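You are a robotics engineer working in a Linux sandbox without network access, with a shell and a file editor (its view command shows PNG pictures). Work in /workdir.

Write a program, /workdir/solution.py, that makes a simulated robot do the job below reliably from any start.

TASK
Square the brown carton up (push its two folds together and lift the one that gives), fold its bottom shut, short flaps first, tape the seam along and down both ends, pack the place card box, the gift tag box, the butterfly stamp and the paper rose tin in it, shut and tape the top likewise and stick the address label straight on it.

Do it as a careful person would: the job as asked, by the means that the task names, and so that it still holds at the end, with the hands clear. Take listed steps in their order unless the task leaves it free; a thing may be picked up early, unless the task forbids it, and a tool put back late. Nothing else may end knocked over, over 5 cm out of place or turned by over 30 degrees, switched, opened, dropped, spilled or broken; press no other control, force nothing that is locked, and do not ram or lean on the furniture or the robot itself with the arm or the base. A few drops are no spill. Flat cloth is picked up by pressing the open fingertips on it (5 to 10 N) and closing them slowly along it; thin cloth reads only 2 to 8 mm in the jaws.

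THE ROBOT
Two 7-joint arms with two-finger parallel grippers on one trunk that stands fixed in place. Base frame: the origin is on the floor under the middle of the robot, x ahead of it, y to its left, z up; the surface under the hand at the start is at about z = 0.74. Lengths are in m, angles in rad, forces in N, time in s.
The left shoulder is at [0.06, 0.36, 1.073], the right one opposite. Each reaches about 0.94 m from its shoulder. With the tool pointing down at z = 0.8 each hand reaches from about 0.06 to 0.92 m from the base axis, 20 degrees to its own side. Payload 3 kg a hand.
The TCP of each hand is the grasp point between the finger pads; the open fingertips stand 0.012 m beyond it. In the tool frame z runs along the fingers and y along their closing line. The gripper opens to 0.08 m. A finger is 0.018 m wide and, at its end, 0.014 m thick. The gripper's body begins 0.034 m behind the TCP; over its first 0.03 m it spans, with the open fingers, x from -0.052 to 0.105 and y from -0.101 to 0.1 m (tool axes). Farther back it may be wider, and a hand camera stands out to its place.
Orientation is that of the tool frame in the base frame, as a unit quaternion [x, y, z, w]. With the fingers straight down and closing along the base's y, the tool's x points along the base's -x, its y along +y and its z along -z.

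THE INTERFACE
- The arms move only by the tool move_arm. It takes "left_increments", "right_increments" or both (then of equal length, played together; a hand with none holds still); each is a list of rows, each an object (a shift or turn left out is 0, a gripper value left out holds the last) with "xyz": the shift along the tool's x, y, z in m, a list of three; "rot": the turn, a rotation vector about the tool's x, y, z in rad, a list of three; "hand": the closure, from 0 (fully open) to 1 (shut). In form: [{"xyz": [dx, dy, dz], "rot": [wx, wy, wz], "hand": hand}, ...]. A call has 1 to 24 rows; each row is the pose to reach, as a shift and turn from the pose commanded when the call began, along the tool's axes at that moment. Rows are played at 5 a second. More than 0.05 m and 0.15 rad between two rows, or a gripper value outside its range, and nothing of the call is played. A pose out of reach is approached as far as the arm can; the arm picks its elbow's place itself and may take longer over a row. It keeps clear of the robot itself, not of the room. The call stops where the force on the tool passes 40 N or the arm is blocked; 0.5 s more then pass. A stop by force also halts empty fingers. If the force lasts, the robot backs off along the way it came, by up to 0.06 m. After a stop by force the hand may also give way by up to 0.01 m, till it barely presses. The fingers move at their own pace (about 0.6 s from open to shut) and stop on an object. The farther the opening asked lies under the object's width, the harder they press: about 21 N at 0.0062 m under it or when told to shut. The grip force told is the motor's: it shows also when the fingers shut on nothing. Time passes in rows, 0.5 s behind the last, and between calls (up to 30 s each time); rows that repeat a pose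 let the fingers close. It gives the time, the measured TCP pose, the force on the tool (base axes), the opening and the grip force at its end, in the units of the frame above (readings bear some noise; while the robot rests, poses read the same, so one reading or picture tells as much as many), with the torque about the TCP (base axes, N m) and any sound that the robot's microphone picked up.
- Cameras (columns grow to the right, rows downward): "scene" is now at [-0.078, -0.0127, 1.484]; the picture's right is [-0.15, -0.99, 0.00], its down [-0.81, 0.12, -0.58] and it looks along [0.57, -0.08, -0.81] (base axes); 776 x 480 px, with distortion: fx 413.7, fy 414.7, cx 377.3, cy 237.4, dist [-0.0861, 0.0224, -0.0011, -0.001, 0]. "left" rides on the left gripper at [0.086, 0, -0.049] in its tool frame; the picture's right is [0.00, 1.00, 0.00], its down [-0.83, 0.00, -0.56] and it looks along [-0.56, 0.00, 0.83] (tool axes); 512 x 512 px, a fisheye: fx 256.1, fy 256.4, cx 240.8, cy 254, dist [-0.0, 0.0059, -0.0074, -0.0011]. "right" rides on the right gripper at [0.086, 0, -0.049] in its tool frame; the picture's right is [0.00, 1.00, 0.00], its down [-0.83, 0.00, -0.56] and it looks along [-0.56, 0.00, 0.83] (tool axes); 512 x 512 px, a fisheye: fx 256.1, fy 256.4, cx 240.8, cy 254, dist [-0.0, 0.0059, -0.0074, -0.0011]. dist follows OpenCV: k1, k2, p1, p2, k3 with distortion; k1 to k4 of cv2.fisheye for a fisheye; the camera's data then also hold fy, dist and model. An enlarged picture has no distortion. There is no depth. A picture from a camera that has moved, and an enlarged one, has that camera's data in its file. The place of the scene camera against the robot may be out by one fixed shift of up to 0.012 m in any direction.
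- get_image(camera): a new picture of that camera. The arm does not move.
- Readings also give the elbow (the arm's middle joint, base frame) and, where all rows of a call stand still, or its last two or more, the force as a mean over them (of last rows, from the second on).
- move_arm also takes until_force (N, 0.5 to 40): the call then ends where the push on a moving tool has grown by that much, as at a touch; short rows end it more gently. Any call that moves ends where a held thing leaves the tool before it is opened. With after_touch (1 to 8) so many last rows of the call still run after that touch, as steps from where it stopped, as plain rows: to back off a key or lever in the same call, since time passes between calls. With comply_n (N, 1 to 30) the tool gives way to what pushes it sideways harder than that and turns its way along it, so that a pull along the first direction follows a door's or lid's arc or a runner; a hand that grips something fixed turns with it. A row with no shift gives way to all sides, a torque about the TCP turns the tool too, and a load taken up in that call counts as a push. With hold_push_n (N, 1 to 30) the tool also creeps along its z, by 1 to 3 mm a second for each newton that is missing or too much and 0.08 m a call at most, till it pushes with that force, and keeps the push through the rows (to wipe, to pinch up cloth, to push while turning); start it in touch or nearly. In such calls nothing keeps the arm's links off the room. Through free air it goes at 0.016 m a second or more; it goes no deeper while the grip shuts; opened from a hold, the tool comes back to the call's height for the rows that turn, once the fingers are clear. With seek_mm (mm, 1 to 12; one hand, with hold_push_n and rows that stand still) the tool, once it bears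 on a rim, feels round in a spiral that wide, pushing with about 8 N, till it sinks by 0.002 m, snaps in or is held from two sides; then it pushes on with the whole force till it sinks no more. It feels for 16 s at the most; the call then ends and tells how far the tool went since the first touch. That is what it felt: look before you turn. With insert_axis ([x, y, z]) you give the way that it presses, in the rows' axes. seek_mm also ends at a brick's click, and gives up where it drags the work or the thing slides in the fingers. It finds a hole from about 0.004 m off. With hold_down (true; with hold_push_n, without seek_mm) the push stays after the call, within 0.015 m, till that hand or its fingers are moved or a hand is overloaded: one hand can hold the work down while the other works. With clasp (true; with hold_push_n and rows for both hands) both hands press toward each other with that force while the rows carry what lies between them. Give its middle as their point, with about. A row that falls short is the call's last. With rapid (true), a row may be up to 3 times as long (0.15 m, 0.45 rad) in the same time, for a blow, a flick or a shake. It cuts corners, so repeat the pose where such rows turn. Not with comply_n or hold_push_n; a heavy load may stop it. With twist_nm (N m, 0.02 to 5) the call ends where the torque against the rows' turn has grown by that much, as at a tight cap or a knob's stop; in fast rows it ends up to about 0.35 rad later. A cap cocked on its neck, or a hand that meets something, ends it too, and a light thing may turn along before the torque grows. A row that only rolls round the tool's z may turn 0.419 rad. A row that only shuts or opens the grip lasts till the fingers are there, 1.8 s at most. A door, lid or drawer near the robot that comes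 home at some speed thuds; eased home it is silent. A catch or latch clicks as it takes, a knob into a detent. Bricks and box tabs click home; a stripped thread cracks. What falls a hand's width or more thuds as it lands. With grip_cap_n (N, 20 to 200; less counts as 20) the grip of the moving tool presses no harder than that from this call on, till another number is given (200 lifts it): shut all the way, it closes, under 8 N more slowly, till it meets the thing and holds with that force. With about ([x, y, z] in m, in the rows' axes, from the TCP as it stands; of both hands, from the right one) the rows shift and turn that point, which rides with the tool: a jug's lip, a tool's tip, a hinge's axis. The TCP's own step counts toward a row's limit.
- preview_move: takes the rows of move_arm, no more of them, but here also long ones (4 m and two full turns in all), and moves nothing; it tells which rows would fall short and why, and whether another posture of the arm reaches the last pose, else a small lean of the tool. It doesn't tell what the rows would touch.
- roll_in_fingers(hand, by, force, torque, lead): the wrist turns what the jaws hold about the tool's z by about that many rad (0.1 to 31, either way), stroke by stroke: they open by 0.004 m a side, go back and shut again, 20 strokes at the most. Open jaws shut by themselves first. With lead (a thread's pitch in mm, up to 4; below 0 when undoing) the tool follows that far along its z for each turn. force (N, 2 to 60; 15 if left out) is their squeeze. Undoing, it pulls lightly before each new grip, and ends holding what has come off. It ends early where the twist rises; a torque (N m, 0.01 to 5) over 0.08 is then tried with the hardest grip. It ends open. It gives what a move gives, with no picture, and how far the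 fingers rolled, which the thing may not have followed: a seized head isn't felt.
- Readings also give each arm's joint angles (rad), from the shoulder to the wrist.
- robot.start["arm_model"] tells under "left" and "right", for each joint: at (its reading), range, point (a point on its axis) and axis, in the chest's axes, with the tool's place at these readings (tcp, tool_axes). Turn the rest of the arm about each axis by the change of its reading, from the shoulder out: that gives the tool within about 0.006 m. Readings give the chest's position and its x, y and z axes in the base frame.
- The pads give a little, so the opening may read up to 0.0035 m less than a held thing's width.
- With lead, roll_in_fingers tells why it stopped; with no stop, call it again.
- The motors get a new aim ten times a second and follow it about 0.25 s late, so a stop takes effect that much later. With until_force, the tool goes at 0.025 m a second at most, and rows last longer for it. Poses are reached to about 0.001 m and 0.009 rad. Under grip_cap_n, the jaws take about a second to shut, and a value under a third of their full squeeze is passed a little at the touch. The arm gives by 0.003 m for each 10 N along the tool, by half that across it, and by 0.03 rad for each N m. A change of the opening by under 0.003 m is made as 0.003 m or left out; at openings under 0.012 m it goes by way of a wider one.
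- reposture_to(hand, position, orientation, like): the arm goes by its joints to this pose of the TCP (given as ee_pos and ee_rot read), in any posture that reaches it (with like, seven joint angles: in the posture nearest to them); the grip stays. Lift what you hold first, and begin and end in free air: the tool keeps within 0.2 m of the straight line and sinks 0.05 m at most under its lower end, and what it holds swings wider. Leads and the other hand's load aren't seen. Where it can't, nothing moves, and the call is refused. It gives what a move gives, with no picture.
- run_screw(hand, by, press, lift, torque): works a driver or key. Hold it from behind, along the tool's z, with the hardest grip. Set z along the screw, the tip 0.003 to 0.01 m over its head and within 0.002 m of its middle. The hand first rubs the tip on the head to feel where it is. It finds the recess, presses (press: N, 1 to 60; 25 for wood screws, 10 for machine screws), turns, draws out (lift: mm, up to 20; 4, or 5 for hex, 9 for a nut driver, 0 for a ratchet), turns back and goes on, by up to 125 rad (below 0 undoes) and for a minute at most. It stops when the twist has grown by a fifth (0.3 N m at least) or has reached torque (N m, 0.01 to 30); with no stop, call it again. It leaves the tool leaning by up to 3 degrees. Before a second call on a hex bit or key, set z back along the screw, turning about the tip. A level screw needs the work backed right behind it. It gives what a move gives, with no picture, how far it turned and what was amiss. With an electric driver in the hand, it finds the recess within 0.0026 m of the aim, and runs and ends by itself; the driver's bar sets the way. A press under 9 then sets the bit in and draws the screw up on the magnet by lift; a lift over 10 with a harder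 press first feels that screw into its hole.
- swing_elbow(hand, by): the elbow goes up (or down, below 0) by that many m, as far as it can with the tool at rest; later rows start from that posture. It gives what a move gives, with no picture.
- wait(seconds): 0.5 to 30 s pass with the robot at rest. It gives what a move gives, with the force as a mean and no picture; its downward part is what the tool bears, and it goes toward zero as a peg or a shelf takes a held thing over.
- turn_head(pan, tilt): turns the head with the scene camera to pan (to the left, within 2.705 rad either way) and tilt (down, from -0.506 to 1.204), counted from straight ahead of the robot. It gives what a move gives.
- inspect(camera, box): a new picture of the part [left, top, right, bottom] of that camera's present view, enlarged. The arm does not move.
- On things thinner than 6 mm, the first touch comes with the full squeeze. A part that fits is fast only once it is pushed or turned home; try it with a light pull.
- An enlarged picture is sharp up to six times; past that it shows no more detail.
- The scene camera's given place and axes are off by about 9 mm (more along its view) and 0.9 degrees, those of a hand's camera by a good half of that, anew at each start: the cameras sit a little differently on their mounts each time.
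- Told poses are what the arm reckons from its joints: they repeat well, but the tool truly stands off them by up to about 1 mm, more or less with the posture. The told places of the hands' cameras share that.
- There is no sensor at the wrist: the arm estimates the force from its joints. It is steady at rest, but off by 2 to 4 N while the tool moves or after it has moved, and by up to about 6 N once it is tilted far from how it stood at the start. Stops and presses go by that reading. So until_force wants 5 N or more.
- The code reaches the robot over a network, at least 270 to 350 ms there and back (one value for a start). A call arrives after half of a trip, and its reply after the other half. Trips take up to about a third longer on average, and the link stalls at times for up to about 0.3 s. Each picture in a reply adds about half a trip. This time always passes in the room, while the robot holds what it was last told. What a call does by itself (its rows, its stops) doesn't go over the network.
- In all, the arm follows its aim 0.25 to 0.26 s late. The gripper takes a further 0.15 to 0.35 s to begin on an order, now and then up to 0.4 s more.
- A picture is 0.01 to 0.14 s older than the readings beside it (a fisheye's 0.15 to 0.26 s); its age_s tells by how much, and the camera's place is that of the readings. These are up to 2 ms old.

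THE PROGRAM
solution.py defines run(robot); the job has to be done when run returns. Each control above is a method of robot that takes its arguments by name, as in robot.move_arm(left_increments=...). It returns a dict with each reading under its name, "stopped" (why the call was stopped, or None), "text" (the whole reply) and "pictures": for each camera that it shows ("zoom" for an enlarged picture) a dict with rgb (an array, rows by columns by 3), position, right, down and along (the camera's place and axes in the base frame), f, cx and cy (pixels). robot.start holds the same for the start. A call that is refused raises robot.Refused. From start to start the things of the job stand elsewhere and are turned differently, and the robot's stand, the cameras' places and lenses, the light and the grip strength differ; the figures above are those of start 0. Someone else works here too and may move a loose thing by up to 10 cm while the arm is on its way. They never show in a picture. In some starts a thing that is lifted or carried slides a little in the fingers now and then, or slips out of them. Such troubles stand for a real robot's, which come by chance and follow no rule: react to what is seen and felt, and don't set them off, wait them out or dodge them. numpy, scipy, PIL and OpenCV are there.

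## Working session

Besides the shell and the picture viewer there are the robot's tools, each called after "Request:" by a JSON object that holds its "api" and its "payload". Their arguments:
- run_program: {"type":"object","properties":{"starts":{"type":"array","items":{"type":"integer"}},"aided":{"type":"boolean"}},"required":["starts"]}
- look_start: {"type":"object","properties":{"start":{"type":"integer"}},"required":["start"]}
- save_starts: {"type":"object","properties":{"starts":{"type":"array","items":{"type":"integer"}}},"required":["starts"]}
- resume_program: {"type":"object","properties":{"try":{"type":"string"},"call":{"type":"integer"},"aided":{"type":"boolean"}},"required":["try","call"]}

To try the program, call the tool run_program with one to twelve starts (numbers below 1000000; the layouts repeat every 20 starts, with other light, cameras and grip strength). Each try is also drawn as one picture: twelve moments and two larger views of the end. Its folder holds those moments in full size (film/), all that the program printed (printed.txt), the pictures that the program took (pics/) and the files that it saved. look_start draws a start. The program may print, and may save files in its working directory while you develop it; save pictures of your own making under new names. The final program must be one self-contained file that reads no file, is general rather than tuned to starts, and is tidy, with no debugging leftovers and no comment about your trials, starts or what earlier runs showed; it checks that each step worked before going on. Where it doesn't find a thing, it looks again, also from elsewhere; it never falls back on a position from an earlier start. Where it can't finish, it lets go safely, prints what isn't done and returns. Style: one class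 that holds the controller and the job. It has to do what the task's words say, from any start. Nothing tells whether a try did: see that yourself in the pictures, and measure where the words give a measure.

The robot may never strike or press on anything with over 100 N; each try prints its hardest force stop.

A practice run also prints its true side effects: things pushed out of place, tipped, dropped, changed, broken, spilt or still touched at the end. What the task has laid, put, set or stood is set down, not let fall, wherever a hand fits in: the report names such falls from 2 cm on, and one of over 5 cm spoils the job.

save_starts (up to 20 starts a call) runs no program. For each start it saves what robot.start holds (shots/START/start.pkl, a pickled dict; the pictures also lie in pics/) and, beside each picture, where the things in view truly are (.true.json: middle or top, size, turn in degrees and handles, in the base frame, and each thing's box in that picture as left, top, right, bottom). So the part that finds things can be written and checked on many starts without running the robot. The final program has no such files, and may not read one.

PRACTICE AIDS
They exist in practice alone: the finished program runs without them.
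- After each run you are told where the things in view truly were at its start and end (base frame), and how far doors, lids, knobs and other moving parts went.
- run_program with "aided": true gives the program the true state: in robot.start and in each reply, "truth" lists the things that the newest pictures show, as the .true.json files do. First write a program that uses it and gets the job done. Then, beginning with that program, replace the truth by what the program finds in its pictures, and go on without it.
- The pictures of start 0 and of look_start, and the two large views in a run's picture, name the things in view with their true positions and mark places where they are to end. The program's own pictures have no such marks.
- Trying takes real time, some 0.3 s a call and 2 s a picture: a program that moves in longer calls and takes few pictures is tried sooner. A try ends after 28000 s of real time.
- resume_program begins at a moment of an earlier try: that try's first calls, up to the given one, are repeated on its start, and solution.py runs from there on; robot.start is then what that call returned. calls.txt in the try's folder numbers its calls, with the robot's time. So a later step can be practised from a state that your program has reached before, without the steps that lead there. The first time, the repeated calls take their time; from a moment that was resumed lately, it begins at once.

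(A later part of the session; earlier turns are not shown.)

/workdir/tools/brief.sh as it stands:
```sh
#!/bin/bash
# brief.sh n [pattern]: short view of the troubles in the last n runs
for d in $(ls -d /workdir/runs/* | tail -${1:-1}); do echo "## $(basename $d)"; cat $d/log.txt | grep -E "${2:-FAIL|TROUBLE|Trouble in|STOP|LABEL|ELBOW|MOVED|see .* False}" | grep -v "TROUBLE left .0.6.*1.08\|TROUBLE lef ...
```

Request:
{"api": "run_program", "payload": {"starts": [240,241,242,243,244,245,246,247,248,249], "aided": true}}

```text
start 240: the program ran to its end; ended at 1249 s after 572 calls; force stops 0; side effects: none; picture: runs/110_start240/film.png
truly, at the start (base frame, m): brown carton middle [0.365, 0.015, 0.742], turned -88.0 degrees; place card box middle [0.489, 0.374, 0.762], turned -8.0 degrees; brown carton inside top [0.32, 0.013, 0.818], turned -88.0 degrees; gift tag box middle [0.582, 0.364, 0.76], turned -8.0 degrees; butterfly stamp middle [0.471, 0.243, 0.759], turned -3.0 degrees; paper rose tin middle [0.564, 0.23, 0.762], turned -8.0 degrees; address label middle [0.44, -0.511, 0.815], turned -108.0 degrees; order board middle [0.527, 0.306, 0.743], turned -8.0 degrees; brown carton back top flap middle [0.458, -0.132, 0.751], turned to 0.0 degrees (shut 90.0, open 0.0); brown carton front top flap middle [0.453, 0.017, 0.742], turned to 0.0 degrees (shut 90.0, open 0.0); brown carton back wall middle [0.369, -0.135, 0.751], turned to 178.0 degrees (shut 90.0, open 0.0); brown carton left top flap middle [0.448, 0.052, 0.748], turned to 0.0 degrees (shut 90.0, open 0.0); carton leaflet middle [0.714, -0.139, 0.873], turned -89.0 degrees; brown carton left wall middle [0.363, 0.05, 0.748], turned to 2.0 degrees (shut 90.0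, open 0.0); brown carton back bottom flap middle [0.28, -0.138, 0.751], turned to 0.0 degrees (shut 90.0, open 0.0); red parcel tape gun middle [0.404, -0.316, 0.769], turned 3.0 degrees
truly, at the end (base frame, m): brown carton middle [0.495, 0.012, 0.792], turned -108.0 degrees; paper rose tin middle [0.405, 0.035, 0.819], turned 154.0 degrees; address label middle [0.456, 0.021, 0.845], turned -18.0 degrees; label feeder middle [0.464, -0.519, 0.777], turned -108.0 degrees; order board middle [0.527, 0.306, 0.743], turned -8.0 degrees; red parcel tape gun middle [0.407, -0.329, 0.769], turned -6.0 degrees; carton leaflet middle [0.722, -0.137, 0.873], turned -87.0 degrees; brown carton left top flap middle [0.445, 0.102, 0.839], turned to 90.0 degrees (shut 90.0, open 0.0); brown carton left wall middle [0.455, 0.139, 0.792], turned to 87.5 degrees (shut 90.0, open 0.0)
truly, parts that move: brown carton back top flap turns from 90 (shut) to 0 (open) degrees: 0 at the start, -86.7 to 90.3 on the way, 90.1 at the end; brown carton front top flap turns from 90 (shut) to 0 (open) degrees: 0 at the start, -87.4 to 90.3 on the way, 90.3 at the end; brown carton back wall turns from 90 (shut) to 0 (open) degrees: 178 at the start, 45.3 to 178 on the way, 92.5 at the end; brown carton left top flap turns from 90 (shut) to 0 (open) degrees: 0 at the start, 0 to 165.6 on the way, 90 at the end; brown carton left wall turns from 90 (shut) to 0 (open) degrees: 2 at the start, 2 to 134.7 on the way, 87.5 at the end; brown carton back bottom flap turns from 90 (shut) to 0 (open) degrees: 0 at the start, -1.4 to 90.3 on the way, 90 at the end; brown carton right top flap turns from 90 (shut) to 0 (open) degrees: -0 at the start, -0 to 168.5 on the way, 90 at the end; brown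 carton right wall turns from 90 (shut) to 0 (open) degrees: 2 at the start, 2 to 134.7 on the way, 87.5 at the end

start 241: the program ran to its end; ended at 1228 s after 554 calls; force stops 0; side effects: none; picture: runs/110_start241/film.png
truly, at the start (base frame, m): brown carton middle [0.48, 0.11, 0.742], turned -83.0 degrees; place card box middle [0.428, 0.484, 0.762], turned 32.0 degrees; brown carton inside top [0.436, 0.104, 0.818], turned -83.0 degrees; gift tag box middle [0.506, 0.536, 0.76], turned 32.0 degrees; butterfly stamp middle [0.497, 0.372, 0.759], turned 37.0 degrees; paper rose tin middle [0.577, 0.421, 0.762], turned 32.0 degrees; address label middle [0.504, -0.39, 0.815], turned -130.0 degrees; brown carton back bottom flap middle [0.411, -0.05, 0.751], turned to 0.0 degrees (shut 90.0, open 0.0); order board middle [0.5, 0.456, 0.743], turned 32.0 degrees; brown carton back wall middle [0.499, -0.039, 0.751], turned to 178.0 degrees (shut 90.0, open 0.0); brown carton front bottom flap middle [0.392, 0.099, 0.742], turned to 0.0 degrees (shut 90.0, open 0.0); red parcel tape gun middle [0.475, -0.22, 0.769], turned 0.0 degrees; brown carton left bottom flap middle [0.392, 0.134, 0.748], turned to 0.0 degrees (shut 90.0, open 0.0); brown carton back top flap middle [0.587, -0.028, 0.751], turned to 0.0 degrees (shut 90.0, open 0.0); brown carton left wall middle [0.476, 0.145, 0.748], turned to 2.0 degrees (shut 90.0, open 0.0); brown carton front top flap middle [0.568, 0.121, 0.742], turned to 0.0 degrees (shut 90.0, open 0.0)
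truly, at the end (base frame, m): brown carton middle [0.568, 0.12, 0.792], turned -109.0 degrees; paper rose tin middle [0.478, 0.144, 0.82], turned -152.0 degrees; address label middle [0.528, 0.129, 0.845], turned -19.0 degrees; label feeder middle [0.524, -0.406, 0.777], turned -130.0 degrees; brown carton left top flap middle [0.52, 0.211, 0.839], turned to 90.0 degrees (shut 90.0, open 0.0); brown carton left wall middle [0.53, 0.248, 0.792], turned to 87.4 degrees (shut 90.0, open 0.0); order board middle [0.5, 0.456, 0.743], turned 32.0 degrees; brown carton front top flap middle [0.532, 0.132, 0.843], turned to 90.3 degrees (shut 90.0, open 0.0); brown carton back top flap middle [0.457, 0.151, 0.843], turned to 90.1 degrees (shut 90.0, open 0.0); red parcel tape gun middle [0.474, -0.224, 0.769], turned 0.0 degrees; brown carton back wall middle [0.421, 0.163, 0.793], turned to 92.6 degrees (shut 90.0, open 0.0); brown carton right top flap middle [0.469, 0.072, 0.838], turned to 91.9 degrees (shut 90.0, open 0.0); brown carton front bottom flap middle [0.532, 0.132, 0.742], turned to 89.9 degrees (shut 90.0, open 0.0); brown carton back bottom flap middle [0.457, 0.151, 0.742], turned to 89.9 degrees (shut 90.0, open 0.0)
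truly, parts that move: brown carton back bottom flap turns from 90 (shut) to 0 (open) degrees: 0 at the start, 0 to 90.3 on the way, 89.9 at the end; brown carton back wall turns from 90 (shut) to 0 (open) degrees: 178 at the start, 45.5 to 178 on the way, 92.6 at the end; brown carton front bottom flap turns from 90 (shut) to 0 (open) degrees: 0 at the start, 0 to 90.3 on the way, 89.9 at the end; brown carton left bottom flap turns from 90 (shut) to 0 (open) degrees: 0 at the start, 0 to 166.7 on the way, 89.7 at the end; brown carton back top flap turns from 90 (shut) to 0 (open) degrees: 0 at the start, -87.7 to 90.4 on the way, 90.1 at the end; brown carton left wall turns from 90 (shut) to 0 (open) degrees: 2 at the start, 2 to 134.5 on the way, 87.4 at the end; brown carton front top flap turns from 90 (shut) to 0 (open) degrees: 0 at the start, -86.7 to 90.3 on the way, 90.3 at the end; brown carton left top flap turns from 90 (shut) to 0 (open) degrees: 0 at the start, 0 to 166.3 on the way, 90 at the end

start 242: the program ran to its end; ended at 1161 s after 536 calls; force stops 0; side effects: none; picture: runs/110_start242/film.png
truly, at the start (base frame, m): brown carton middle [0.574, 0.091, 0.742], turned -74.0 degrees; place card box middle [0.564, 0.462, 0.762], turned -24.0 degrees; brown carton inside top [0.531, 0.079, 0.818], turned -74.0 degrees; gift tag box middle [0.651, 0.426, 0.76], turned -24.0 degrees; butterfly stamp middle [0.511, 0.341, 0.759], turned -19.0 degrees; paper rose tin middle [0.597, 0.303, 0.762], turned -24.0 degrees; address label middle [0.543, -0.468, 0.815], turned -89.0 degrees; brown carton back bottom flap middle [0.53, -0.078, 0.751], turned to 0.0 degrees (shut 90.0, open 0.0); brown carton back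 wall middle [0.616, -0.053, 0.751], turned to 178.0 degrees (shut 90.0, open 0.0); order board middle [0.582, 0.386, 0.743], turned -24.0 degrees; brown carton front bottom flap middle [0.489, 0.066, 0.742], turned to 0.0 degrees (shut 90.0, open 0.0); brown carton back top flap middle [0.701, -0.029, 0.751], turned to 0.0 degrees (shut 90.0, open 0.0); brown carton left bottom flap middle [0.483, 0.101, 0.748], turned to 0.0 degrees (shut 90.0, open 0.0); brown carton left wall middle [0.565, 0.125, 0.748], turned to 2.0 degrees (shut 90.0, open 0.0); red parcel tape gun middle [0.572, -0.292, 0.769], turned -2.0 degrees; brown carton front top flap middle [0.66, 0.115, 0.742], turned to 0.0 degrees (shut 90.0, open 0.0)
truly, at the end (base frame, m): brown carton middle [0.628, 0.056, 0.792], turned -107.0 degrees; paper rose tin middle [0.537, 0.078, 0.82], turned 124.0 degrees; address label middle [0.589, 0.062, 0.845], turned -17.0 degrees; label feeder middle [0.568, -0.467, 0.777], turned -89.0 degrees; order board middle [0.582, 0.386, 0.743], turned -24.0 degrees; red parcel tape gun middle [0.575, -0.265, 0.769], turned 4.0 degrees; brown carton left top flap middle [0.577, 0.146, 0.839], turned to 90.0 degrees (shut 90.0, open 0.0); brown carton left wall middle [0.587, 0.183, 0.792], turned to 87.5 degrees (shut 90.0, open 0.0); brown carton back top flap middle [0.516, 0.084, 0.843], turned to 90.1 degrees (shut 90.0, open 0.0); brown carton front top flap middle [0.592, 0.068, 0.843], turned to 90.3 degrees (shut 90.0, open 0.0); brown carton back wall middle [0.48, 0.095, 0.793], turned to 92.5 degrees (shut 90.0, open 0.0)
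truly, parts that move: brown carton back bottom flap turns from 90 (shut) to 0 (open) degrees: 0 at the start, 0 to 90.3 on the way, 89.9 at the end; brown carton back wall turns from 90 (shut) to 0 (open) degrees: 178 at the start, 45.5 to 178 on the way, 92.5 at the end; brown carton front bottom flap turns from 90 (shut) to 0 (open) degrees: 0 at the start, 0 to 90.3 on the way, 89.9 at the end; brown carton back top flap turns from 90 (shut) to 0 (open) degrees: 0 at the start, -85 to 90.3 on the way, 90.1 at the end; brown carton left bottom flap turns from 90 (shut) to 0 (open) degrees: 0 at the start, 0 to 170.7 on the way, 89.7 at the end; brown carton left wall turns from 90 (shut) to 0 (open) degrees: 2 at the start, 2 to 134.5 on the way, 87.5 at the end; brown carton front top flap turns from 90 (shut) to 0 (open) degrees: 0 at the start, -87.6 to 90.3 on the way, 90.3 at the end; brown carton left top flap turns from 90 (shut) to 0 (open) degrees: 0 at the start, 0 to 166.2 on the way, 90 at the end

start 243: the program ran to its end; ended at 1237 s after 560 calls; force stops 0; side effects: none; picture: runs/110_start243/film.png
truly, at the start (base frame, m): brown carton middle [0.606, 0.066, 0.742], turned -86.0 degrees; place card box middle [0.649, 0.363, 0.762], turned 68.0 degrees; brown carton inside top [0.562, 0.063, 0.818], turned -86.0 degrees; gift tag box middle [0.681, 0.451, 0.76], turned 68.0 degrees; butterfly stamp middle [0.771, 0.313, 0.759], turned 73.0 degrees; paper rose tin middle [0.807, 0.4, 0.762], turned 68.0 degrees; address label middle [0.58, -0.53, 0.815], turned -54.0 degrees; brown carton back wall middle [0.616, -0.084, 0.751], turned to 178.0 degrees (shut 90.0, open 0.0); brown carton back top flap middle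 [0.705, -0.078, 0.751], turned to 0.0 degrees (shut 90.0, open 0.0); brown carton back bottom flap middle [0.528, -0.09, 0.751], turned to 0.0 degrees (shut 90.0, open 0.0); red parcel tape gun middle [0.657, -0.337, 0.769], turned 0.0 degrees; order board middle [0.724, 0.383, 0.743], turned 68.0 degrees; brown carton front top flap middle [0.695, 0.072, 0.742], turned to 0.0 degrees (shut 90.0, open 0.0); carton leaflet middle [0.912, -0.006, 0.873], turned -79.0 degrees; brown carton left wall middle [0.604, 0.101, 0.748], turned to 2.0 degrees (shut 90.0, open 0.0); brown carton left top flap middle [0.689, 0.107, 0.748], turned to 0.0 degrees (shut 90.0, open 0.0)
truly, at the end (base frame, m): brown carton middle [0.637, 0.029, 0.792], turned -110.0 degrees; paper rose tin middle [0.55, 0.052, 0.819], turned -42.0 degrees; address label middle [0.597, 0.034, 0.845], turned -20.0 degrees; label feeder middle [0.601, -0.515, 0.777], turned -54.0 degrees; red parcel tape gun middle [0.658, -0.323, 0.769], turned 8.0 degrees; order board middle [0.724, 0.383, 0.743], turned 68.0 degrees; brown carton left top flap middle [0.591, 0.121, 0.839], turned to 89.9 degrees (shut 90.0, open 0.0); brown carton left wall middle [0.602, 0.157, 0.792], turned to 87.5 degrees (shut 90.0, open 0.0); brown carton back top flap middle [0.527, 0.062, 0.843], turned to 90.1 degrees (shut 90.0, open 0.0); brown carton front top flap middle [0.601, 0.042, 0.843], turned to 90.2 degrees (shut 90.0, open 0.0); brown carton back wall middle [0.491, 0.075, 0.792], turned to 92.5 degrees (shut 90.0, open 0.0)
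truly, parts that move: brown carton back wall turns from 90 (shut) to 0 (open) degrees: 178 at the start, 46.1 to 178 on the way, 92.5 at the end; brown carton back top flap turns from 90 (shut) to 0 (open) degrees: 0 at the start, -86.1 to 90.3 on the way, 90.1 at the end; brown carton back bottom flap turns from 90 (shut) to 0 (open) degrees: 0 at the start, -1.5 to 90.4 on the way, 90 at the end; brown carton front top flap turns from 90 (shut) to 0 (open) degrees: 0 at the start, -87.3 to 90.3 on the way, 90.2 at the end; brown carton left wall turns from 90 (shut) to 0 (open) degrees: 2 at the start, 2 to 133.9 on the way, 87.5 at the end; brown carton left top flap turns from 90 (shut) to 0 (open) degrees: 0 at the start, 0 to 168.1 on the way, 89.9 at the end; brown carton left bottom flap turns from 90 (shut) to 0 (open) degrees: 0 at the start, 0 to 169.7 on the way, 89.7 at the end; brown carton right wall turns from 90 (shut) to 0 (open) degrees: 2 at the start, 2 to 89.5 on the way, 87.5 at the end

start 244: the program ran to its end; ended at 1204 s after 538 calls; force stops 0; side effects: none; picture: runs/110_start244/film.png
truly, at the start (base frame, m): brown carton middle [0.508, 0.092, 0.742], turned -71.0 degrees; place card box middle [0.559, 0.461, 0.762], turned 29.0 degrees; brown carton inside top [0.465, 0.077, 0.818], turned -71.0 degrees; gift tag box middle [0.64, 0.509, 0.76], turned 29.0 degrees; butterfly stamp middle [0.623, 0.346, 0.759], turned 34.0 degrees; paper rose tin middle [0.706, 0.391, 0.762], turned 29.0 degrees; address label middle [0.627, -0.475, 0.815], turned -59.0 degrees; brown carton back bottom flap middle [0.472, -0.079, 0.751], turned to 0.0 degrees (shut 90.0, open 0.0); brown carton back wall middle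 [0.556, -0.05, 0.751], turned to 178.0 degrees (shut 90.0, open 0.0); brown carton front bottom flap middle [0.424, 0.063, 0.742], turned to 0.0 degrees (shut 90.0, open 0.0); brown carton back top flap middle [0.64, -0.021, 0.751], turned to 0.0 degrees (shut 90.0, open 0.0); brown carton left bottom flap middle [0.416, 0.097, 0.748], turned to 0.0 degrees (shut 90.0, open 0.0); brown carton left wall middle [0.496, 0.125, 0.748], turned to 2.0 degrees (shut 90.0, open 0.0); order board middle [0.631, 0.43, 0.743], turned 29.0 degrees; brown carton front top flap middle [0.592, 0.12, 0.742], turned to 0.0 degrees (shut 90.0, open 0.0); brown carton left top flap middle [0.577, 0.152, 0.748], turned to 0.0 degrees (shut 90.0, open 0.0)
truly, at the end (base frame, m): brown carton middle [0.594, 0.081, 0.792], turned -105.0 degrees; paper rose tin middle [0.505, 0.101, 0.819], turned -152.0 degrees; address label middle [0.553, 0.097, 0.845], turned -15.0 degrees; label feeder middle [0.65, -0.462, 0.777], turned -59.0 degrees; red parcel tape gun middle [0.587, -0.287, 0.769], turned 2.0 degrees; brown carton left top flap middle [0.54, 0.17, 0.839], turned to 89.9 degrees (shut 90.0, open 0.0); order board middle [0.631, 0.43, 0.743], turned 29.0 degrees; brown carton left wall middle [0.549, 0.207, 0.792], turned to 88.3 degrees (shut 90.0, open 0.0); brown carton front top flap middle [0.558, 0.091, 0.843], turned to 90.2 degrees (shut 90.0, open 0.0); brown carton back top flap middle [0.482, 0.108, 0.843], turned to 90.1 degrees (shut 90.0, open 0.0); brown carton back wall middle [0.445, 0.118, 0.792], turned to 91.7 degrees (shut 90.0, open 0.0)
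truly, parts that move: brown carton back bottom flap turns from 90 (shut) to 0 (open) degrees: 0 at the start, 0 to 90.3 on the way, 90 at the end; brown carton back wall turns from 90 (shut) to 0 (open) degrees: 178 at the start, 46.4 to 178 on the way, 91.7 at the end; brown carton front bottom flap turns from 90 (shut) to 0 (open) degrees: 0 at the start, 0 to 90.3 on the way, 90 at the end; brown carton back top flap turns from 90 (shut) to 0 (open) degrees: 0 at the start, -86.7 to 90.4 on the way, 90.1 at the end; brown carton left bottom flap turns from 90 (shut) to 0 (open) degrees: 0 at the start, 0 to 168.7 on the way, 89.7 at the end; brown carton left wall turns from 90 (shut) to 0 (open) degrees: 2 at the start, 2 to 133.6 on the way, 88.3 at the end; brown carton front top flap turns from 90 (shut) to 0 (open) degrees: 0 at the start, -85.7 to 90.3 on the way, 90.2 at the end; brown carton left top flap turns from 90 (shut) to 0 (open) degrees: 0 at the start, 0 to 160.7 on the way, 89.9 at the end

start 245: the program ran to its end; ended at 1287 s after 566 calls; force stops 0; side effects: none; picture: runs/110_start245/film.png
truly, at the start (base frame, m): brown carton middle [0.494, 0.221, 0.742], turned -97.0 degrees; place card box middle [0.544, 0.445, 0.762], turned -170.0 degrees; brown carton inside top [0.449, 0.227, 0.818], turned -97.0 degrees; gift tag box middle [0.452, 0.427, 0.76], turned -170.0 degrees; butterfly stamp middle [0.522, 0.576, 0.759], turned -165.0 degrees; paper rose tin middle [0.429, 0.56, 0.762], turned -170.0 degrees; address label middle [0.433, -0.347, 0.815], turned -128.0 degrees; brown carton back top flap middle [0.564, 0.062, 0.751], turned to 0.0 degrees (shut 90.0, open 0.0); brown carton back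 wall middle [0.476, 0.073, 0.751], turned to 178.0 degrees (shut 90.0, open 0.0); carton leaflet middle [0.797, 0.157, 0.873], turned -86.0 degrees; red parcel tape gun middle [0.504, -0.174, 0.769], turned 10.0 degrees; brown carton front top flap middle [0.582, 0.211, 0.742], turned to 0.0 degrees (shut 90.0, open 0.0); brown carton back bottom flap middle [0.387, 0.083, 0.751], turned to 0.0 degrees (shut 90.0, open 0.0); brown carton left top flap middle [0.582, 0.246, 0.748], turned to 0.0 degrees (shut 90.0, open 0.0); brown carton left wall middle [0.498, 0.256, 0.748], turned to 2.0 degrees (shut 90.0, open 0.0); order board middle [0.488, 0.499, 0.743], turned -170.0 degrees
truly, at the end (base frame, m): brown carton middle [0.573, 0.139, 0.792], turned -107.0 degrees; address label middle [0.533, 0.145, 0.845], turned 163.0 degrees; brown carton left top flap middle [0.522, 0.229, 0.839], turned to 90.0 degrees (shut 90.0, open 0.0); brown carton left wall middle [0.532, 0.266, 0.792], turned to 87.5 degrees (shut 90.0, open 0.0); label feeder middle [0.454, -0.363, 0.777], turned -128.0 degrees; brown carton front top flap middle [0.537, 0.151, 0.843], turned to 90.3 degrees (shut 90.0, open 0.0); brown carton back top flap middle [0.461, 0.168, 0.843], turned to 90.1 degrees (shut 90.0, open 0.0); order board middle [0.488, 0.499, 0.743], turned -170.0 degrees; red parcel tape gun middle [0.504, -0.171, 0.769], turned 12.0 degrees; carton leaflet middle [0.797, 0.157, 0.873], turned -86.0 degrees; brown carton back wall middle [0.425, 0.179, 0.792], turned to 92.5 degrees (shut 90.0, open 0.0); brown carton right top flap middle [0.476, 0.089, 0.838], turned to 91.2 degrees (shut 90.0, open 0.0); tea towel middle [0.745, -0.636, 0.756], its own corners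 [[0.72, -0.563, 0.741], [0.617, -0.659, 0.741], [0.862, -0.689, 0.744], [0.793, -0.521, 0.742]], 28% lying open; brown carton back bottom flap middle [0.461, 0.168, 0.742], turned to 90.0 degrees (shut 90.0, open 0.0)
truly, parts that move: brown carton back top flap turns from 90 (shut) to 0 (open) degrees: 0 at the start, -87.5 to 90.3 on the way, 90.1 at the end; brown carton back wall turns from 90 (shut) to 0 (open) degrees: 178 at the start, 45.8 to 178 on the way, 92.5 at the end; brown carton front top flap turns from 90 (shut) to 0 (open) degrees: 0 at the start, -86.7 to 90.3 on the way, 90.3 at the end; brown carton back bottom flap turns from 90 (shut) to 0 (open) degrees: 0 at the start, 0 to 90.3 on the way, 90 at the end; brown carton left top flap turns from 90 (shut) to 0 (open) degrees: 0 at the start, 0 to 167.9 on the way, 90 at the end; brown carton left wall turns from 90 (shut) to 0 (open) degrees: 2 at the start, 2 to 134.2 on the way, 87.5 at the end; brown carton left bottom flap turns from 90 (shut) to 0 (open) degrees: 0 at the start, 0 to 165.7 on the way, 89.7 at the end; brown carton front bottom flap turns from 90 (shut) to 0 (open) degrees: 0 at the start, 0 to 90.3 on the way, 90 at the end

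start 246: the program ran to its end; ended at 1180 s after 531 calls; force stops 0; side effects: none; picture: runs/110_start246/film.png
truly, at the start (base frame, m): brown carton middle [0.59, 0.062, 0.742], turned -88.0 degrees; place card box middle [0.641, 0.423, 0.762], turned -14.0 degrees; brown carton inside top [0.545, 0.06, 0.818], turned -88.0 degrees; gift tag box middle [0.733, 0.404, 0.76], turned -14.0 degrees; butterfly stamp middle [0.61, 0.295, 0.759], turned -9.0 degrees; paper rose tin middle [0.701, 0.273, 0.762], turned -14.0 degrees; address label middle [0.587, -0.504, 0.815], turned -124.0 degrees; brown carton back top flap middle [0.683, -0.086, 0.751], turned to 0.0 degrees (shut 90.0, open 0.0); brown carton back wall middle [0.594, -0.088, 0.751], turned to 178.0 degrees (shut 90.0, open 0.0); red parcel tape gun middle [0.623, -0.334, 0.769], turned -1.0 degrees; brown carton back bottom flap middle [0.505, -0.091, 0.751], turned to 0.0 degrees (shut 90.0, open 0.0); brown carton left bottom flap middle [0.504, 0.094, 0.748], turned to 0.0 degrees (shut 90.0, open 0.0); brown carton front top flap middle [0.679, 0.064, 0.742], turned to 0.0 degrees (shut 90.0, open 0.0); brown carton left wall middle [0.589, 0.097, 0.748], turned to 2.0 degrees (shut 90.0, open 0.0); brown carton front bottom flap middle [0.501, 0.059, 0.742], turned to 0.0 degrees (shut 90.0, open 0.0); carton leaflet middle [0.93, -0.013, 0.873], turned -89.0 degrees
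truly, at the end (base frame, m): brown carton middle [0.642, 0.019, 0.792], turned -108.0 degrees; paper rose tin middle [0.558, 0.042, 0.82], turned 163.0 degrees; address label middle [0.606, 0.033, 0.845], turned -18.0 degrees; label feeder middle [0.609, -0.519, 0.777], turned -124.0 degrees; red parcel tape gun middle [0.623, -0.299, 0.769], turned 0.0 degrees; order board middle [0.672, 0.352, 0.743], turned -14.0 degrees; brown carton left top flap middle [0.592, 0.11, 0.839], turned to 90.0 degrees (shut 90.0, open 0.0); brown carton left wall middle [0.603, 0.147, 0.792], turned to 88.2 degrees (shut 90.0, open 0.0); brown carton back top flap middle [0.531, 0.05, 0.843], turned to 90.1 degrees (shut 90.0, open 0.0); brown carton front top flap middle [0.606, 0.03, 0.843], turned to 90.3 degrees (shut 90.0, open 0.0); brown carton right wall middle [0.534, -0.066, 0.792], turned to 88.2 degrees (shut 90.0, open 0.0); brown carton right top flap middle [0.545, -0.03, 0.839], turned to 90.8 degrees (shut 90.0, open 0.0)
truly, parts that move: brown carton back top flap turns from 90 (shut) to 0 (open) degrees: 0 at the start, -87.2 to 90.3 on the way, 90.1 at the end; brown carton back wall turns from 90 (shut) to 0 (open) degrees: 178 at the start, 45.5 to 178 on the way, 91.8 at the end; brown carton back bottom flap turns from 90 (shut) to 0 (open) degrees: 0 at the start, 0 to 90.3 on the way, 89.9 at the end; brown carton left bottom flap turns from 90 (shut) to 0 (open) degrees: 0 at the start, 0 to 172 on the way, 89.7 at the end; brown carton front top flap turns from 90 (shut) to 0 (open) degrees: 0 at the start, -87.4 to 90.3 on the way, 90.3 at the end; brown carton left wall turns from 90 (shut) to 0 (open) degrees: 2 at the start, 2 to 134.5 on the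 way, 88.2 at the end; brown carton front bottom flap turns from 90 (shut) to 0 (open) degrees: 0 at the start, 0 to 90.3 on the way, 89.9 at the end; brown carton right wall turns from 90 (shut) to 0 (open) degrees: 2 at the start, 2 to 89.4 on the way, 88.2 at the end

start 247: the program ran to its end; ended at 1223 s after 540 calls; force stops 0; side effects: none; picture: runs/110_start247/film.png
truly, at the start (base frame, m): brown carton middle [0.51, 0.07, 0.742], turned -90.0 degrees; place card box middle [0.523, 0.368, 0.762], turned 101.0 degrees; brown carton inside top [0.465, 0.07, 0.818], turned -90.0 degrees; gift tag box middle [0.502, 0.46, 0.76], turned 101.0 degrees; butterfly stamp middle [0.653, 0.393, 0.759], turned 106.0 degrees; paper rose tin middle [0.635, 0.486, 0.762], turned 101.0 degrees; address label middle [0.544, -0.435, 0.815], turned -90.0 degrees; carton leaflet middle [0.83, -0.02, 0.873], turned -90.0 degrees; order board middle [0.575, 0.426, 0.743], turned 101.0 degrees; brown carton back top flap middle [0.599, -0.08, 0.751], turned to 0.0 degrees (shut 90.0, open 0.0); brown carton back wall middle [0.51, -0.08, 0.751], turned to 178.0 degrees (shut 90.0, open 0.0); red parcel tape gun middle [0.53, -0.29, 0.769], turned 0.0 degrees; brown carton front top flap middle [0.599, 0.07, 0.742], turned to 0.0 degrees (shut 90.0, open 0.0); brown carton left top flap middle [0.595, 0.105, 0.748], turned to 0.0 degrees (shut 90.0, open 0.0); brown carton back bottom flap middle [0.421, -0.08, 0.751], turned to 0.0 degrees (shut 90.0, open 0.0); brown carton left wall middle [0.51, 0.105, 0.748], turned to 2.0 degrees (shut 90.0, open 0.0)
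truly, at the end (base frame, m): brown carton middle [0.585, 0.115, 0.792], turned -107.0 degrees; paper rose tin middle [0.496, 0.139, 0.819], turned -80.0 degrees; address label middle [0.548, 0.136, 0.845], turned -17.0 degrees; label feeder middle [0.57, -0.435, 0.777], turned -90.0 degrees; brown carton left top flap middle [0.532, 0.206, 0.839], turned to 90.0 degrees (shut 90.0, open 0.0); brown carton left wall middle [0.543, 0.243, 0.792], turned to 88.5 degrees (shut 90.0, open 0.0); order board middle [0.575, 0.426, 0.743], turned 101.0 degrees; red parcel tape gun middle [0.517, -0.252, 0.769], turned 6.0 degrees; brown carton front top flap middle [0.548, 0.126, 0.843], turned to 90.3 degrees (shut 90.0, open 0.0); brown carton back top flap middle [0.473, 0.145, 0.843], turned to 90.1 degrees (shut 90.0, open 0.0); brown carton back wall middle [0.436, 0.156, 0.792], turned to 91.5 degrees (shut 90.0, open 0.0); brown carton right top flap middle [0.488, 0.066, 0.839], turned to 90.0 degrees (shut 90.0, open 0.0); brown carton back bottom flap middle [0.473, 0.145, 0.742], turned to 90.0 degrees (shut 90.0, open 0.0)
truly, parts that move: brown carton back top flap turns from 90 (shut) to 0 (open) degrees: 0 at the start, -87.4 to 90.3 on the way, 90.1 at the end; brown carton back wall turns from 90 (shut) to 0 (open) degrees: 178 at the start, 46.9 to 178 on the way, 91.5 at the end; brown carton front top flap turns from 90 (shut) to 0 (open) degrees: 0 at the start, -86.4 to 90.3 on the way, 90.3 at the end; brown carton left top flap turns from 90 (shut) to 0 (open) degrees: 0 at the start, 0 to 166.7 on the way, 90 at the end; brown carton back bottom flap turns from 90 (shut) to 0 (open) degrees: 0 at the start, 0 to 90.3 on the way, 90 at the end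; brown carton left wall turns from 90 (shut) to 0 (open) degrees: 2 at the start, 2 to 133.1 on the way, 88.5 at the end; brown carton right top flap turns from 90 (shut) to 0 (open) degrees: -0 at the start, -0 to 167.8 on the way, 90 at the end; brown carton right wall turns from 90 (shut) to 0 (open) degrees: 2 at the start, 2 to 91.1 on the way, 88.5 at the end

start 248: the program ran to its end; ended at 1178 s after 535 calls; force stops 0; side effects: none; picture: runs/110_start248/film.png
truly, at the start (base frame, m): brown carton middle [0.583, 0.092, 0.742], turned -121.0 degrees; place card box middle [0.566, 0.493, 0.762], turned -17.0 degrees; brown carton inside top [0.545, 0.115, 0.818], turned -121.0 degrees; gift tag box middle [0.657, 0.468, 0.76], turned -17.0 degrees; butterfly stamp middle [0.528, 0.366, 0.759], turned -12.0 degrees; paper rose tin middle [0.618, 0.339, 0.762], turned -17.0 degrees; address label middle [0.521, -0.468, 0.815], turned -83.0 degrees; order board middle [0.593, 0.42, 0.743], turned -17.0 degrees; brown carton back wall middle [0.506, -0.037, 0.751], turned to 178.0 degrees (shut 90.0, open 0.0); brown carton back bottom flap middle [0.43, 0.009, 0.751], turned to 0.0 degrees (shut 90.0, open 0.0); brown carton right bottom flap middle [0.415, -0.023, 0.744], turned to -0.0 degrees (shut 90.0, open 0.0); brown carton back top flap middle [0.583, -0.082, 0.751], turned to 0.0 degrees (shut 90.0, open 0.0); brown carton left bottom flap middle [0.528, 0.166, 0.748], turned to 0.0 degrees (shut 90.0, open 0.0); brown carton front bottom flap middle [0.507, 0.138, 0.742], turned to 0.0 degrees (shut 90.0, open 0.0); brown carton left wall middle [0.601, 0.122, 0.748], turned to 2.0 degrees (shut 90.0, open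 0.0); brown carton front top flap middle [0.66, 0.046, 0.742], turned to 0.0 degrees (shut 90.0, open 0.0)
truly, at the end (base frame, m): brown carton middle [0.6, 0.065, 0.792], turned -106.0 degrees; paper rose tin middle [0.51, 0.084, 0.819], turned 162.0 degrees; address label middle [0.56, 0.075, 0.845], turned -16.0 degrees; label feeder middle [0.547, -0.465, 0.777], turned -83.0 degrees; order board middle [0.593, 0.42, 0.743], turned -17.0 degrees; red parcel tape gun middle [0.568, -0.27, 0.769], turned 10.0 degrees; brown carton left top flap middle [0.546, 0.154, 0.839], turned to 90.0 degrees (shut 90.0, open 0.0); brown carton left wall middle [0.555, 0.191, 0.792], turned to 88.4 degrees (shut 90.0, open 0.0); brown carton front top flap middle [0.563, 0.075, 0.843], turned to 90.3 degrees (shut 90.0, open 0.0); brown carton back top flap middle [0.488, 0.092, 0.843], turned to 90.2 degrees (shut 90.0, open 0.0); brown carton back wall middle [0.451, 0.102, 0.792], turned to 91.6 degrees (shut 90.0, open 0.0)
truly, parts that move: brown carton back wall turns from 90 (shut) to 0 (open) degrees: 178 at the start, 45.4 to 178 on the way, 91.6 at the end; brown carton back bottom flap turns from 90 (shut) to 0 (open) degrees: 0 at the start, 0 to 90.3 on the way, 90 at the end; brown carton right bottom flap turns from 90 (shut) to 0 (open) degrees: -0 at the start, -0 to 166 on the way, 89.7 at the end; brown carton back top flap turns from 90 (shut) to 0 (open) degrees: 0 at the start, -89 to 90.4 on the way, 90.2 at the end; brown carton left bottom flap turns from 90 (shut) to 0 (open) degrees: 0 at the start, 0 to 169.5 on the way, 89.7 at the end; brown carton front bottom flap turns from 90 (shut) to 0 (open) degrees: 0 at the start, 0 to 90.3 on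 the way, 90 at the end; brown carton left wall turns from 90 (shut) to 0 (open) degrees: 2 at the start, 2 to 134.6 on the way, 88.4 at the end; brown carton front top flap turns from 90 (shut) to 0 (open) degrees: 0 at the start, -87 to 90.3 on the way, 90.3 at the end

start 249: the program ran to its end; ended at 1348 s after 623 calls; force stops 0; side effects: none; picture: runs/110_start249/film.png
truly, at the start (base frame, m): brown carton middle [0.539, 0.087, 0.742], turned -99.0 degrees; place card box middle [0.575, 0.316, 0.762], turned 173.0 degrees; brown carton inside top [0.495, 0.094, 0.818], turned -99.0 degrees; gift tag box middle [0.481, 0.324, 0.76], turned 173.0 degrees; butterfly stamp middle [0.591, 0.447, 0.759], turned 178.0 degrees; paper rose tin middle [0.497, 0.458, 0.762], turned 173.0 degrees; address label middle [0.521, -0.459, 0.815], turned -68.0 degrees; brown carton back wall middle [0.515, -0.061, 0.751], turned to 178.0 degrees (shut 90.0, open 0.0); brown carton back bottom flap middle [0.427, -0.047, 0.751], turned to 0.0 degrees (shut 90.0, open 0.0); order board middle [0.536, 0.383, 0.743], turned 173.0 degrees; brown carton back top flap middle [0.603, -0.075, 0.751], turned to 0.0 degrees (shut 90.0, open 0.0); brown carton front bottom flap middle [0.451, 0.101, 0.742], turned to 0.0 degrees (shut 90.0, open 0.0); brown carton left wall middle [0.545, 0.121, 0.748], turned to 2.0 degrees (shut 90.0, open 0.0); brown carton left bottom flap middle [0.461, 0.135, 0.748], turned to 0.0 degrees (shut 90.0, open 0.0); red parcel tape gun middle [0.536, -0.279, 0.769], turned 3.0 degrees; brown carton front top flap middle [0.627, 0.073, 0.742], turned to 0.0 degrees (shut 90.0, open 0.0)
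truly, at the end (base frame, m): brown carton middle [0.595, 0.075, 0.792], turned -107.0 degrees; brown carton inside top [0.522, 0.098, 0.748], turned -107.0 degrees; paper rose tin middle [0.504, 0.095, 0.819], turned -9.0 degrees; address label middle [0.558, 0.084, 0.845], turned -18.0 degrees; label feeder middle [0.544, -0.449, 0.777], turned -68.0 degrees; brown carton left top flap middle [0.544, 0.164, 0.839], turned to 90.0 degrees (shut 90.0, open 0.0); order board middle [0.536, 0.384, 0.743], turned 173.0 degrees; red parcel tape gun middle [0.531, -0.261, 0.769], turned 11.0 degrees; brown carton left wall middle [0.554, 0.201, 0.792], turned to 87.5 degrees (shut 90.0, open 0.0); brown carton front top flap middle [0.558, 0.086, 0.843], turned to 90.3 degrees (shut 90.0, open 0.0); brown carton back top flap middle [0.483, 0.103, 0.843], turned to 90.1 degrees (shut 90.0, open 0.0); carton leaflet middle [0.795, 0.107, 0.873], turned -99.0 degrees; brown carton back wall middle [0.446, 0.114, 0.792], turned to 92.5 degrees (shut 90.0, open 0.0)
truly, parts that move: brown carton back wall turns from 90 (shut) to 0 (open) degrees: 178 at the start, 45.5 to 178 on the way, 92.5 at the end; brown carton back bottom flap turns from 90 (shut) to 0 (open) degrees: 0 at the start, 0 to 90.3 on the way, 90 at the end; brown carton back top flap turns from 90 (shut) to 0 (open) degrees: 0 at the start, -85.9 to 90.3 on the way, 90.1 at the end; brown carton front bottom flap turns from 90 (shut) to 0 (open) degrees: 0 at the start, 0 to 90.3 on the way, 90 at the end; brown carton left wall turns from 90 (shut) to 0 (open) degrees: 2 at the start, 2 to 134.5 on the way, 87.5 at the end; brown carton left bottom flap turns from 90 (shut) to 0 (open) degrees: 0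 at the start, 0 to 168.3 on the way, 89.7 at the end; brown carton front top flap turns from 90 (shut) to 0 (open) degrees: 0 at the start, -86.6 to 90.3 on the way, 90.3 at the end; brown carton left top flap turns from 90 (shut) to 0 (open) degrees: 0 at the start, 0 to 167.9 on the way, 90 at the end
```

```bash
cd /workdir && tools/brief.sh 10 "FAIL|TROUBLE at|Trouble|STOP|LABEL|ELBOW|MOVED" 14
```

```text
## 110_start240
LABEL off [ 3. -1. 2.] yaw 0.0 [0.844, 0.845]
## 110_start241
 #482 STOP stopped in row 14 (right hand): the held thing left the tool [tape_half, put_gun_down, carry, move]
TROUBLE at call 482 t 1076 [tape_half:1475, put_gun_down:1350, carry:486, move:351, check_loads:371]
Trouble: the gun slipped out of the right hand.
LABEL off [ 4. -3. 2.] yaw 0.0 [0.845, 0.845]
## 110_start242
LABEL off [ 7. -1. 2.] yaw 0.0 [0.844, 0.845]
## 110_start243
LABEL off [ 9. -1. 2.] yaw 0.0 [0.845, 0.845]
## 110_start244
LABEL off [-5. -6. 2.] yaw 0.0 [0.845, 0.846]
## 110_start245
 #299 STOP stopped in row 5 (left hand): the held thing left the tool [approach, hover, rise, move]
TROUBLE at call 299 t 695 [pack:1541, approach:1006, hover:995, rise:490, move:351, check_loads:371]
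Trouble: the gift tag box slipped out of the left hand.
LABEL off [ 7. -2. 2.] yaw 0.0 [0.844, 0.845]
## 110_start246
LABEL off [-3. -1. 2.] yaw 0.0 [0.844, 0.846]
## 110_start247
LABEL off [-10. -3. 2.] yaw 0.0 [0.845, 0.845]
## 110_start248
LABEL off [ 1. -3. 2.] yaw 0.0 [0.845, 0.845]
## 110_start249
 #303 STOP stopped in row 5 (left hand): the held thing left the tool [pack, approach, hover, move]
TROUBLE at call 303 t 672 [pack:1541, approach:1006, hover:999, move:351, check_loads:371]
Trouble: the gift tag box slipped out of the left hand.
 #414 STOP stopped in row 6 (right hand): the held thing left the tool [stroke, take_gun, shift, move]
TROUBLE at call 414 t 900 [tape_half:1474, stroke:1439, take_gun:1340, shift:374, move:351, check_loads:371]
Trouble: the gun slipped out of the right hand.
LABEL off [2. 1. 2.] yaw -1.0 [0.844, 0.845]
```

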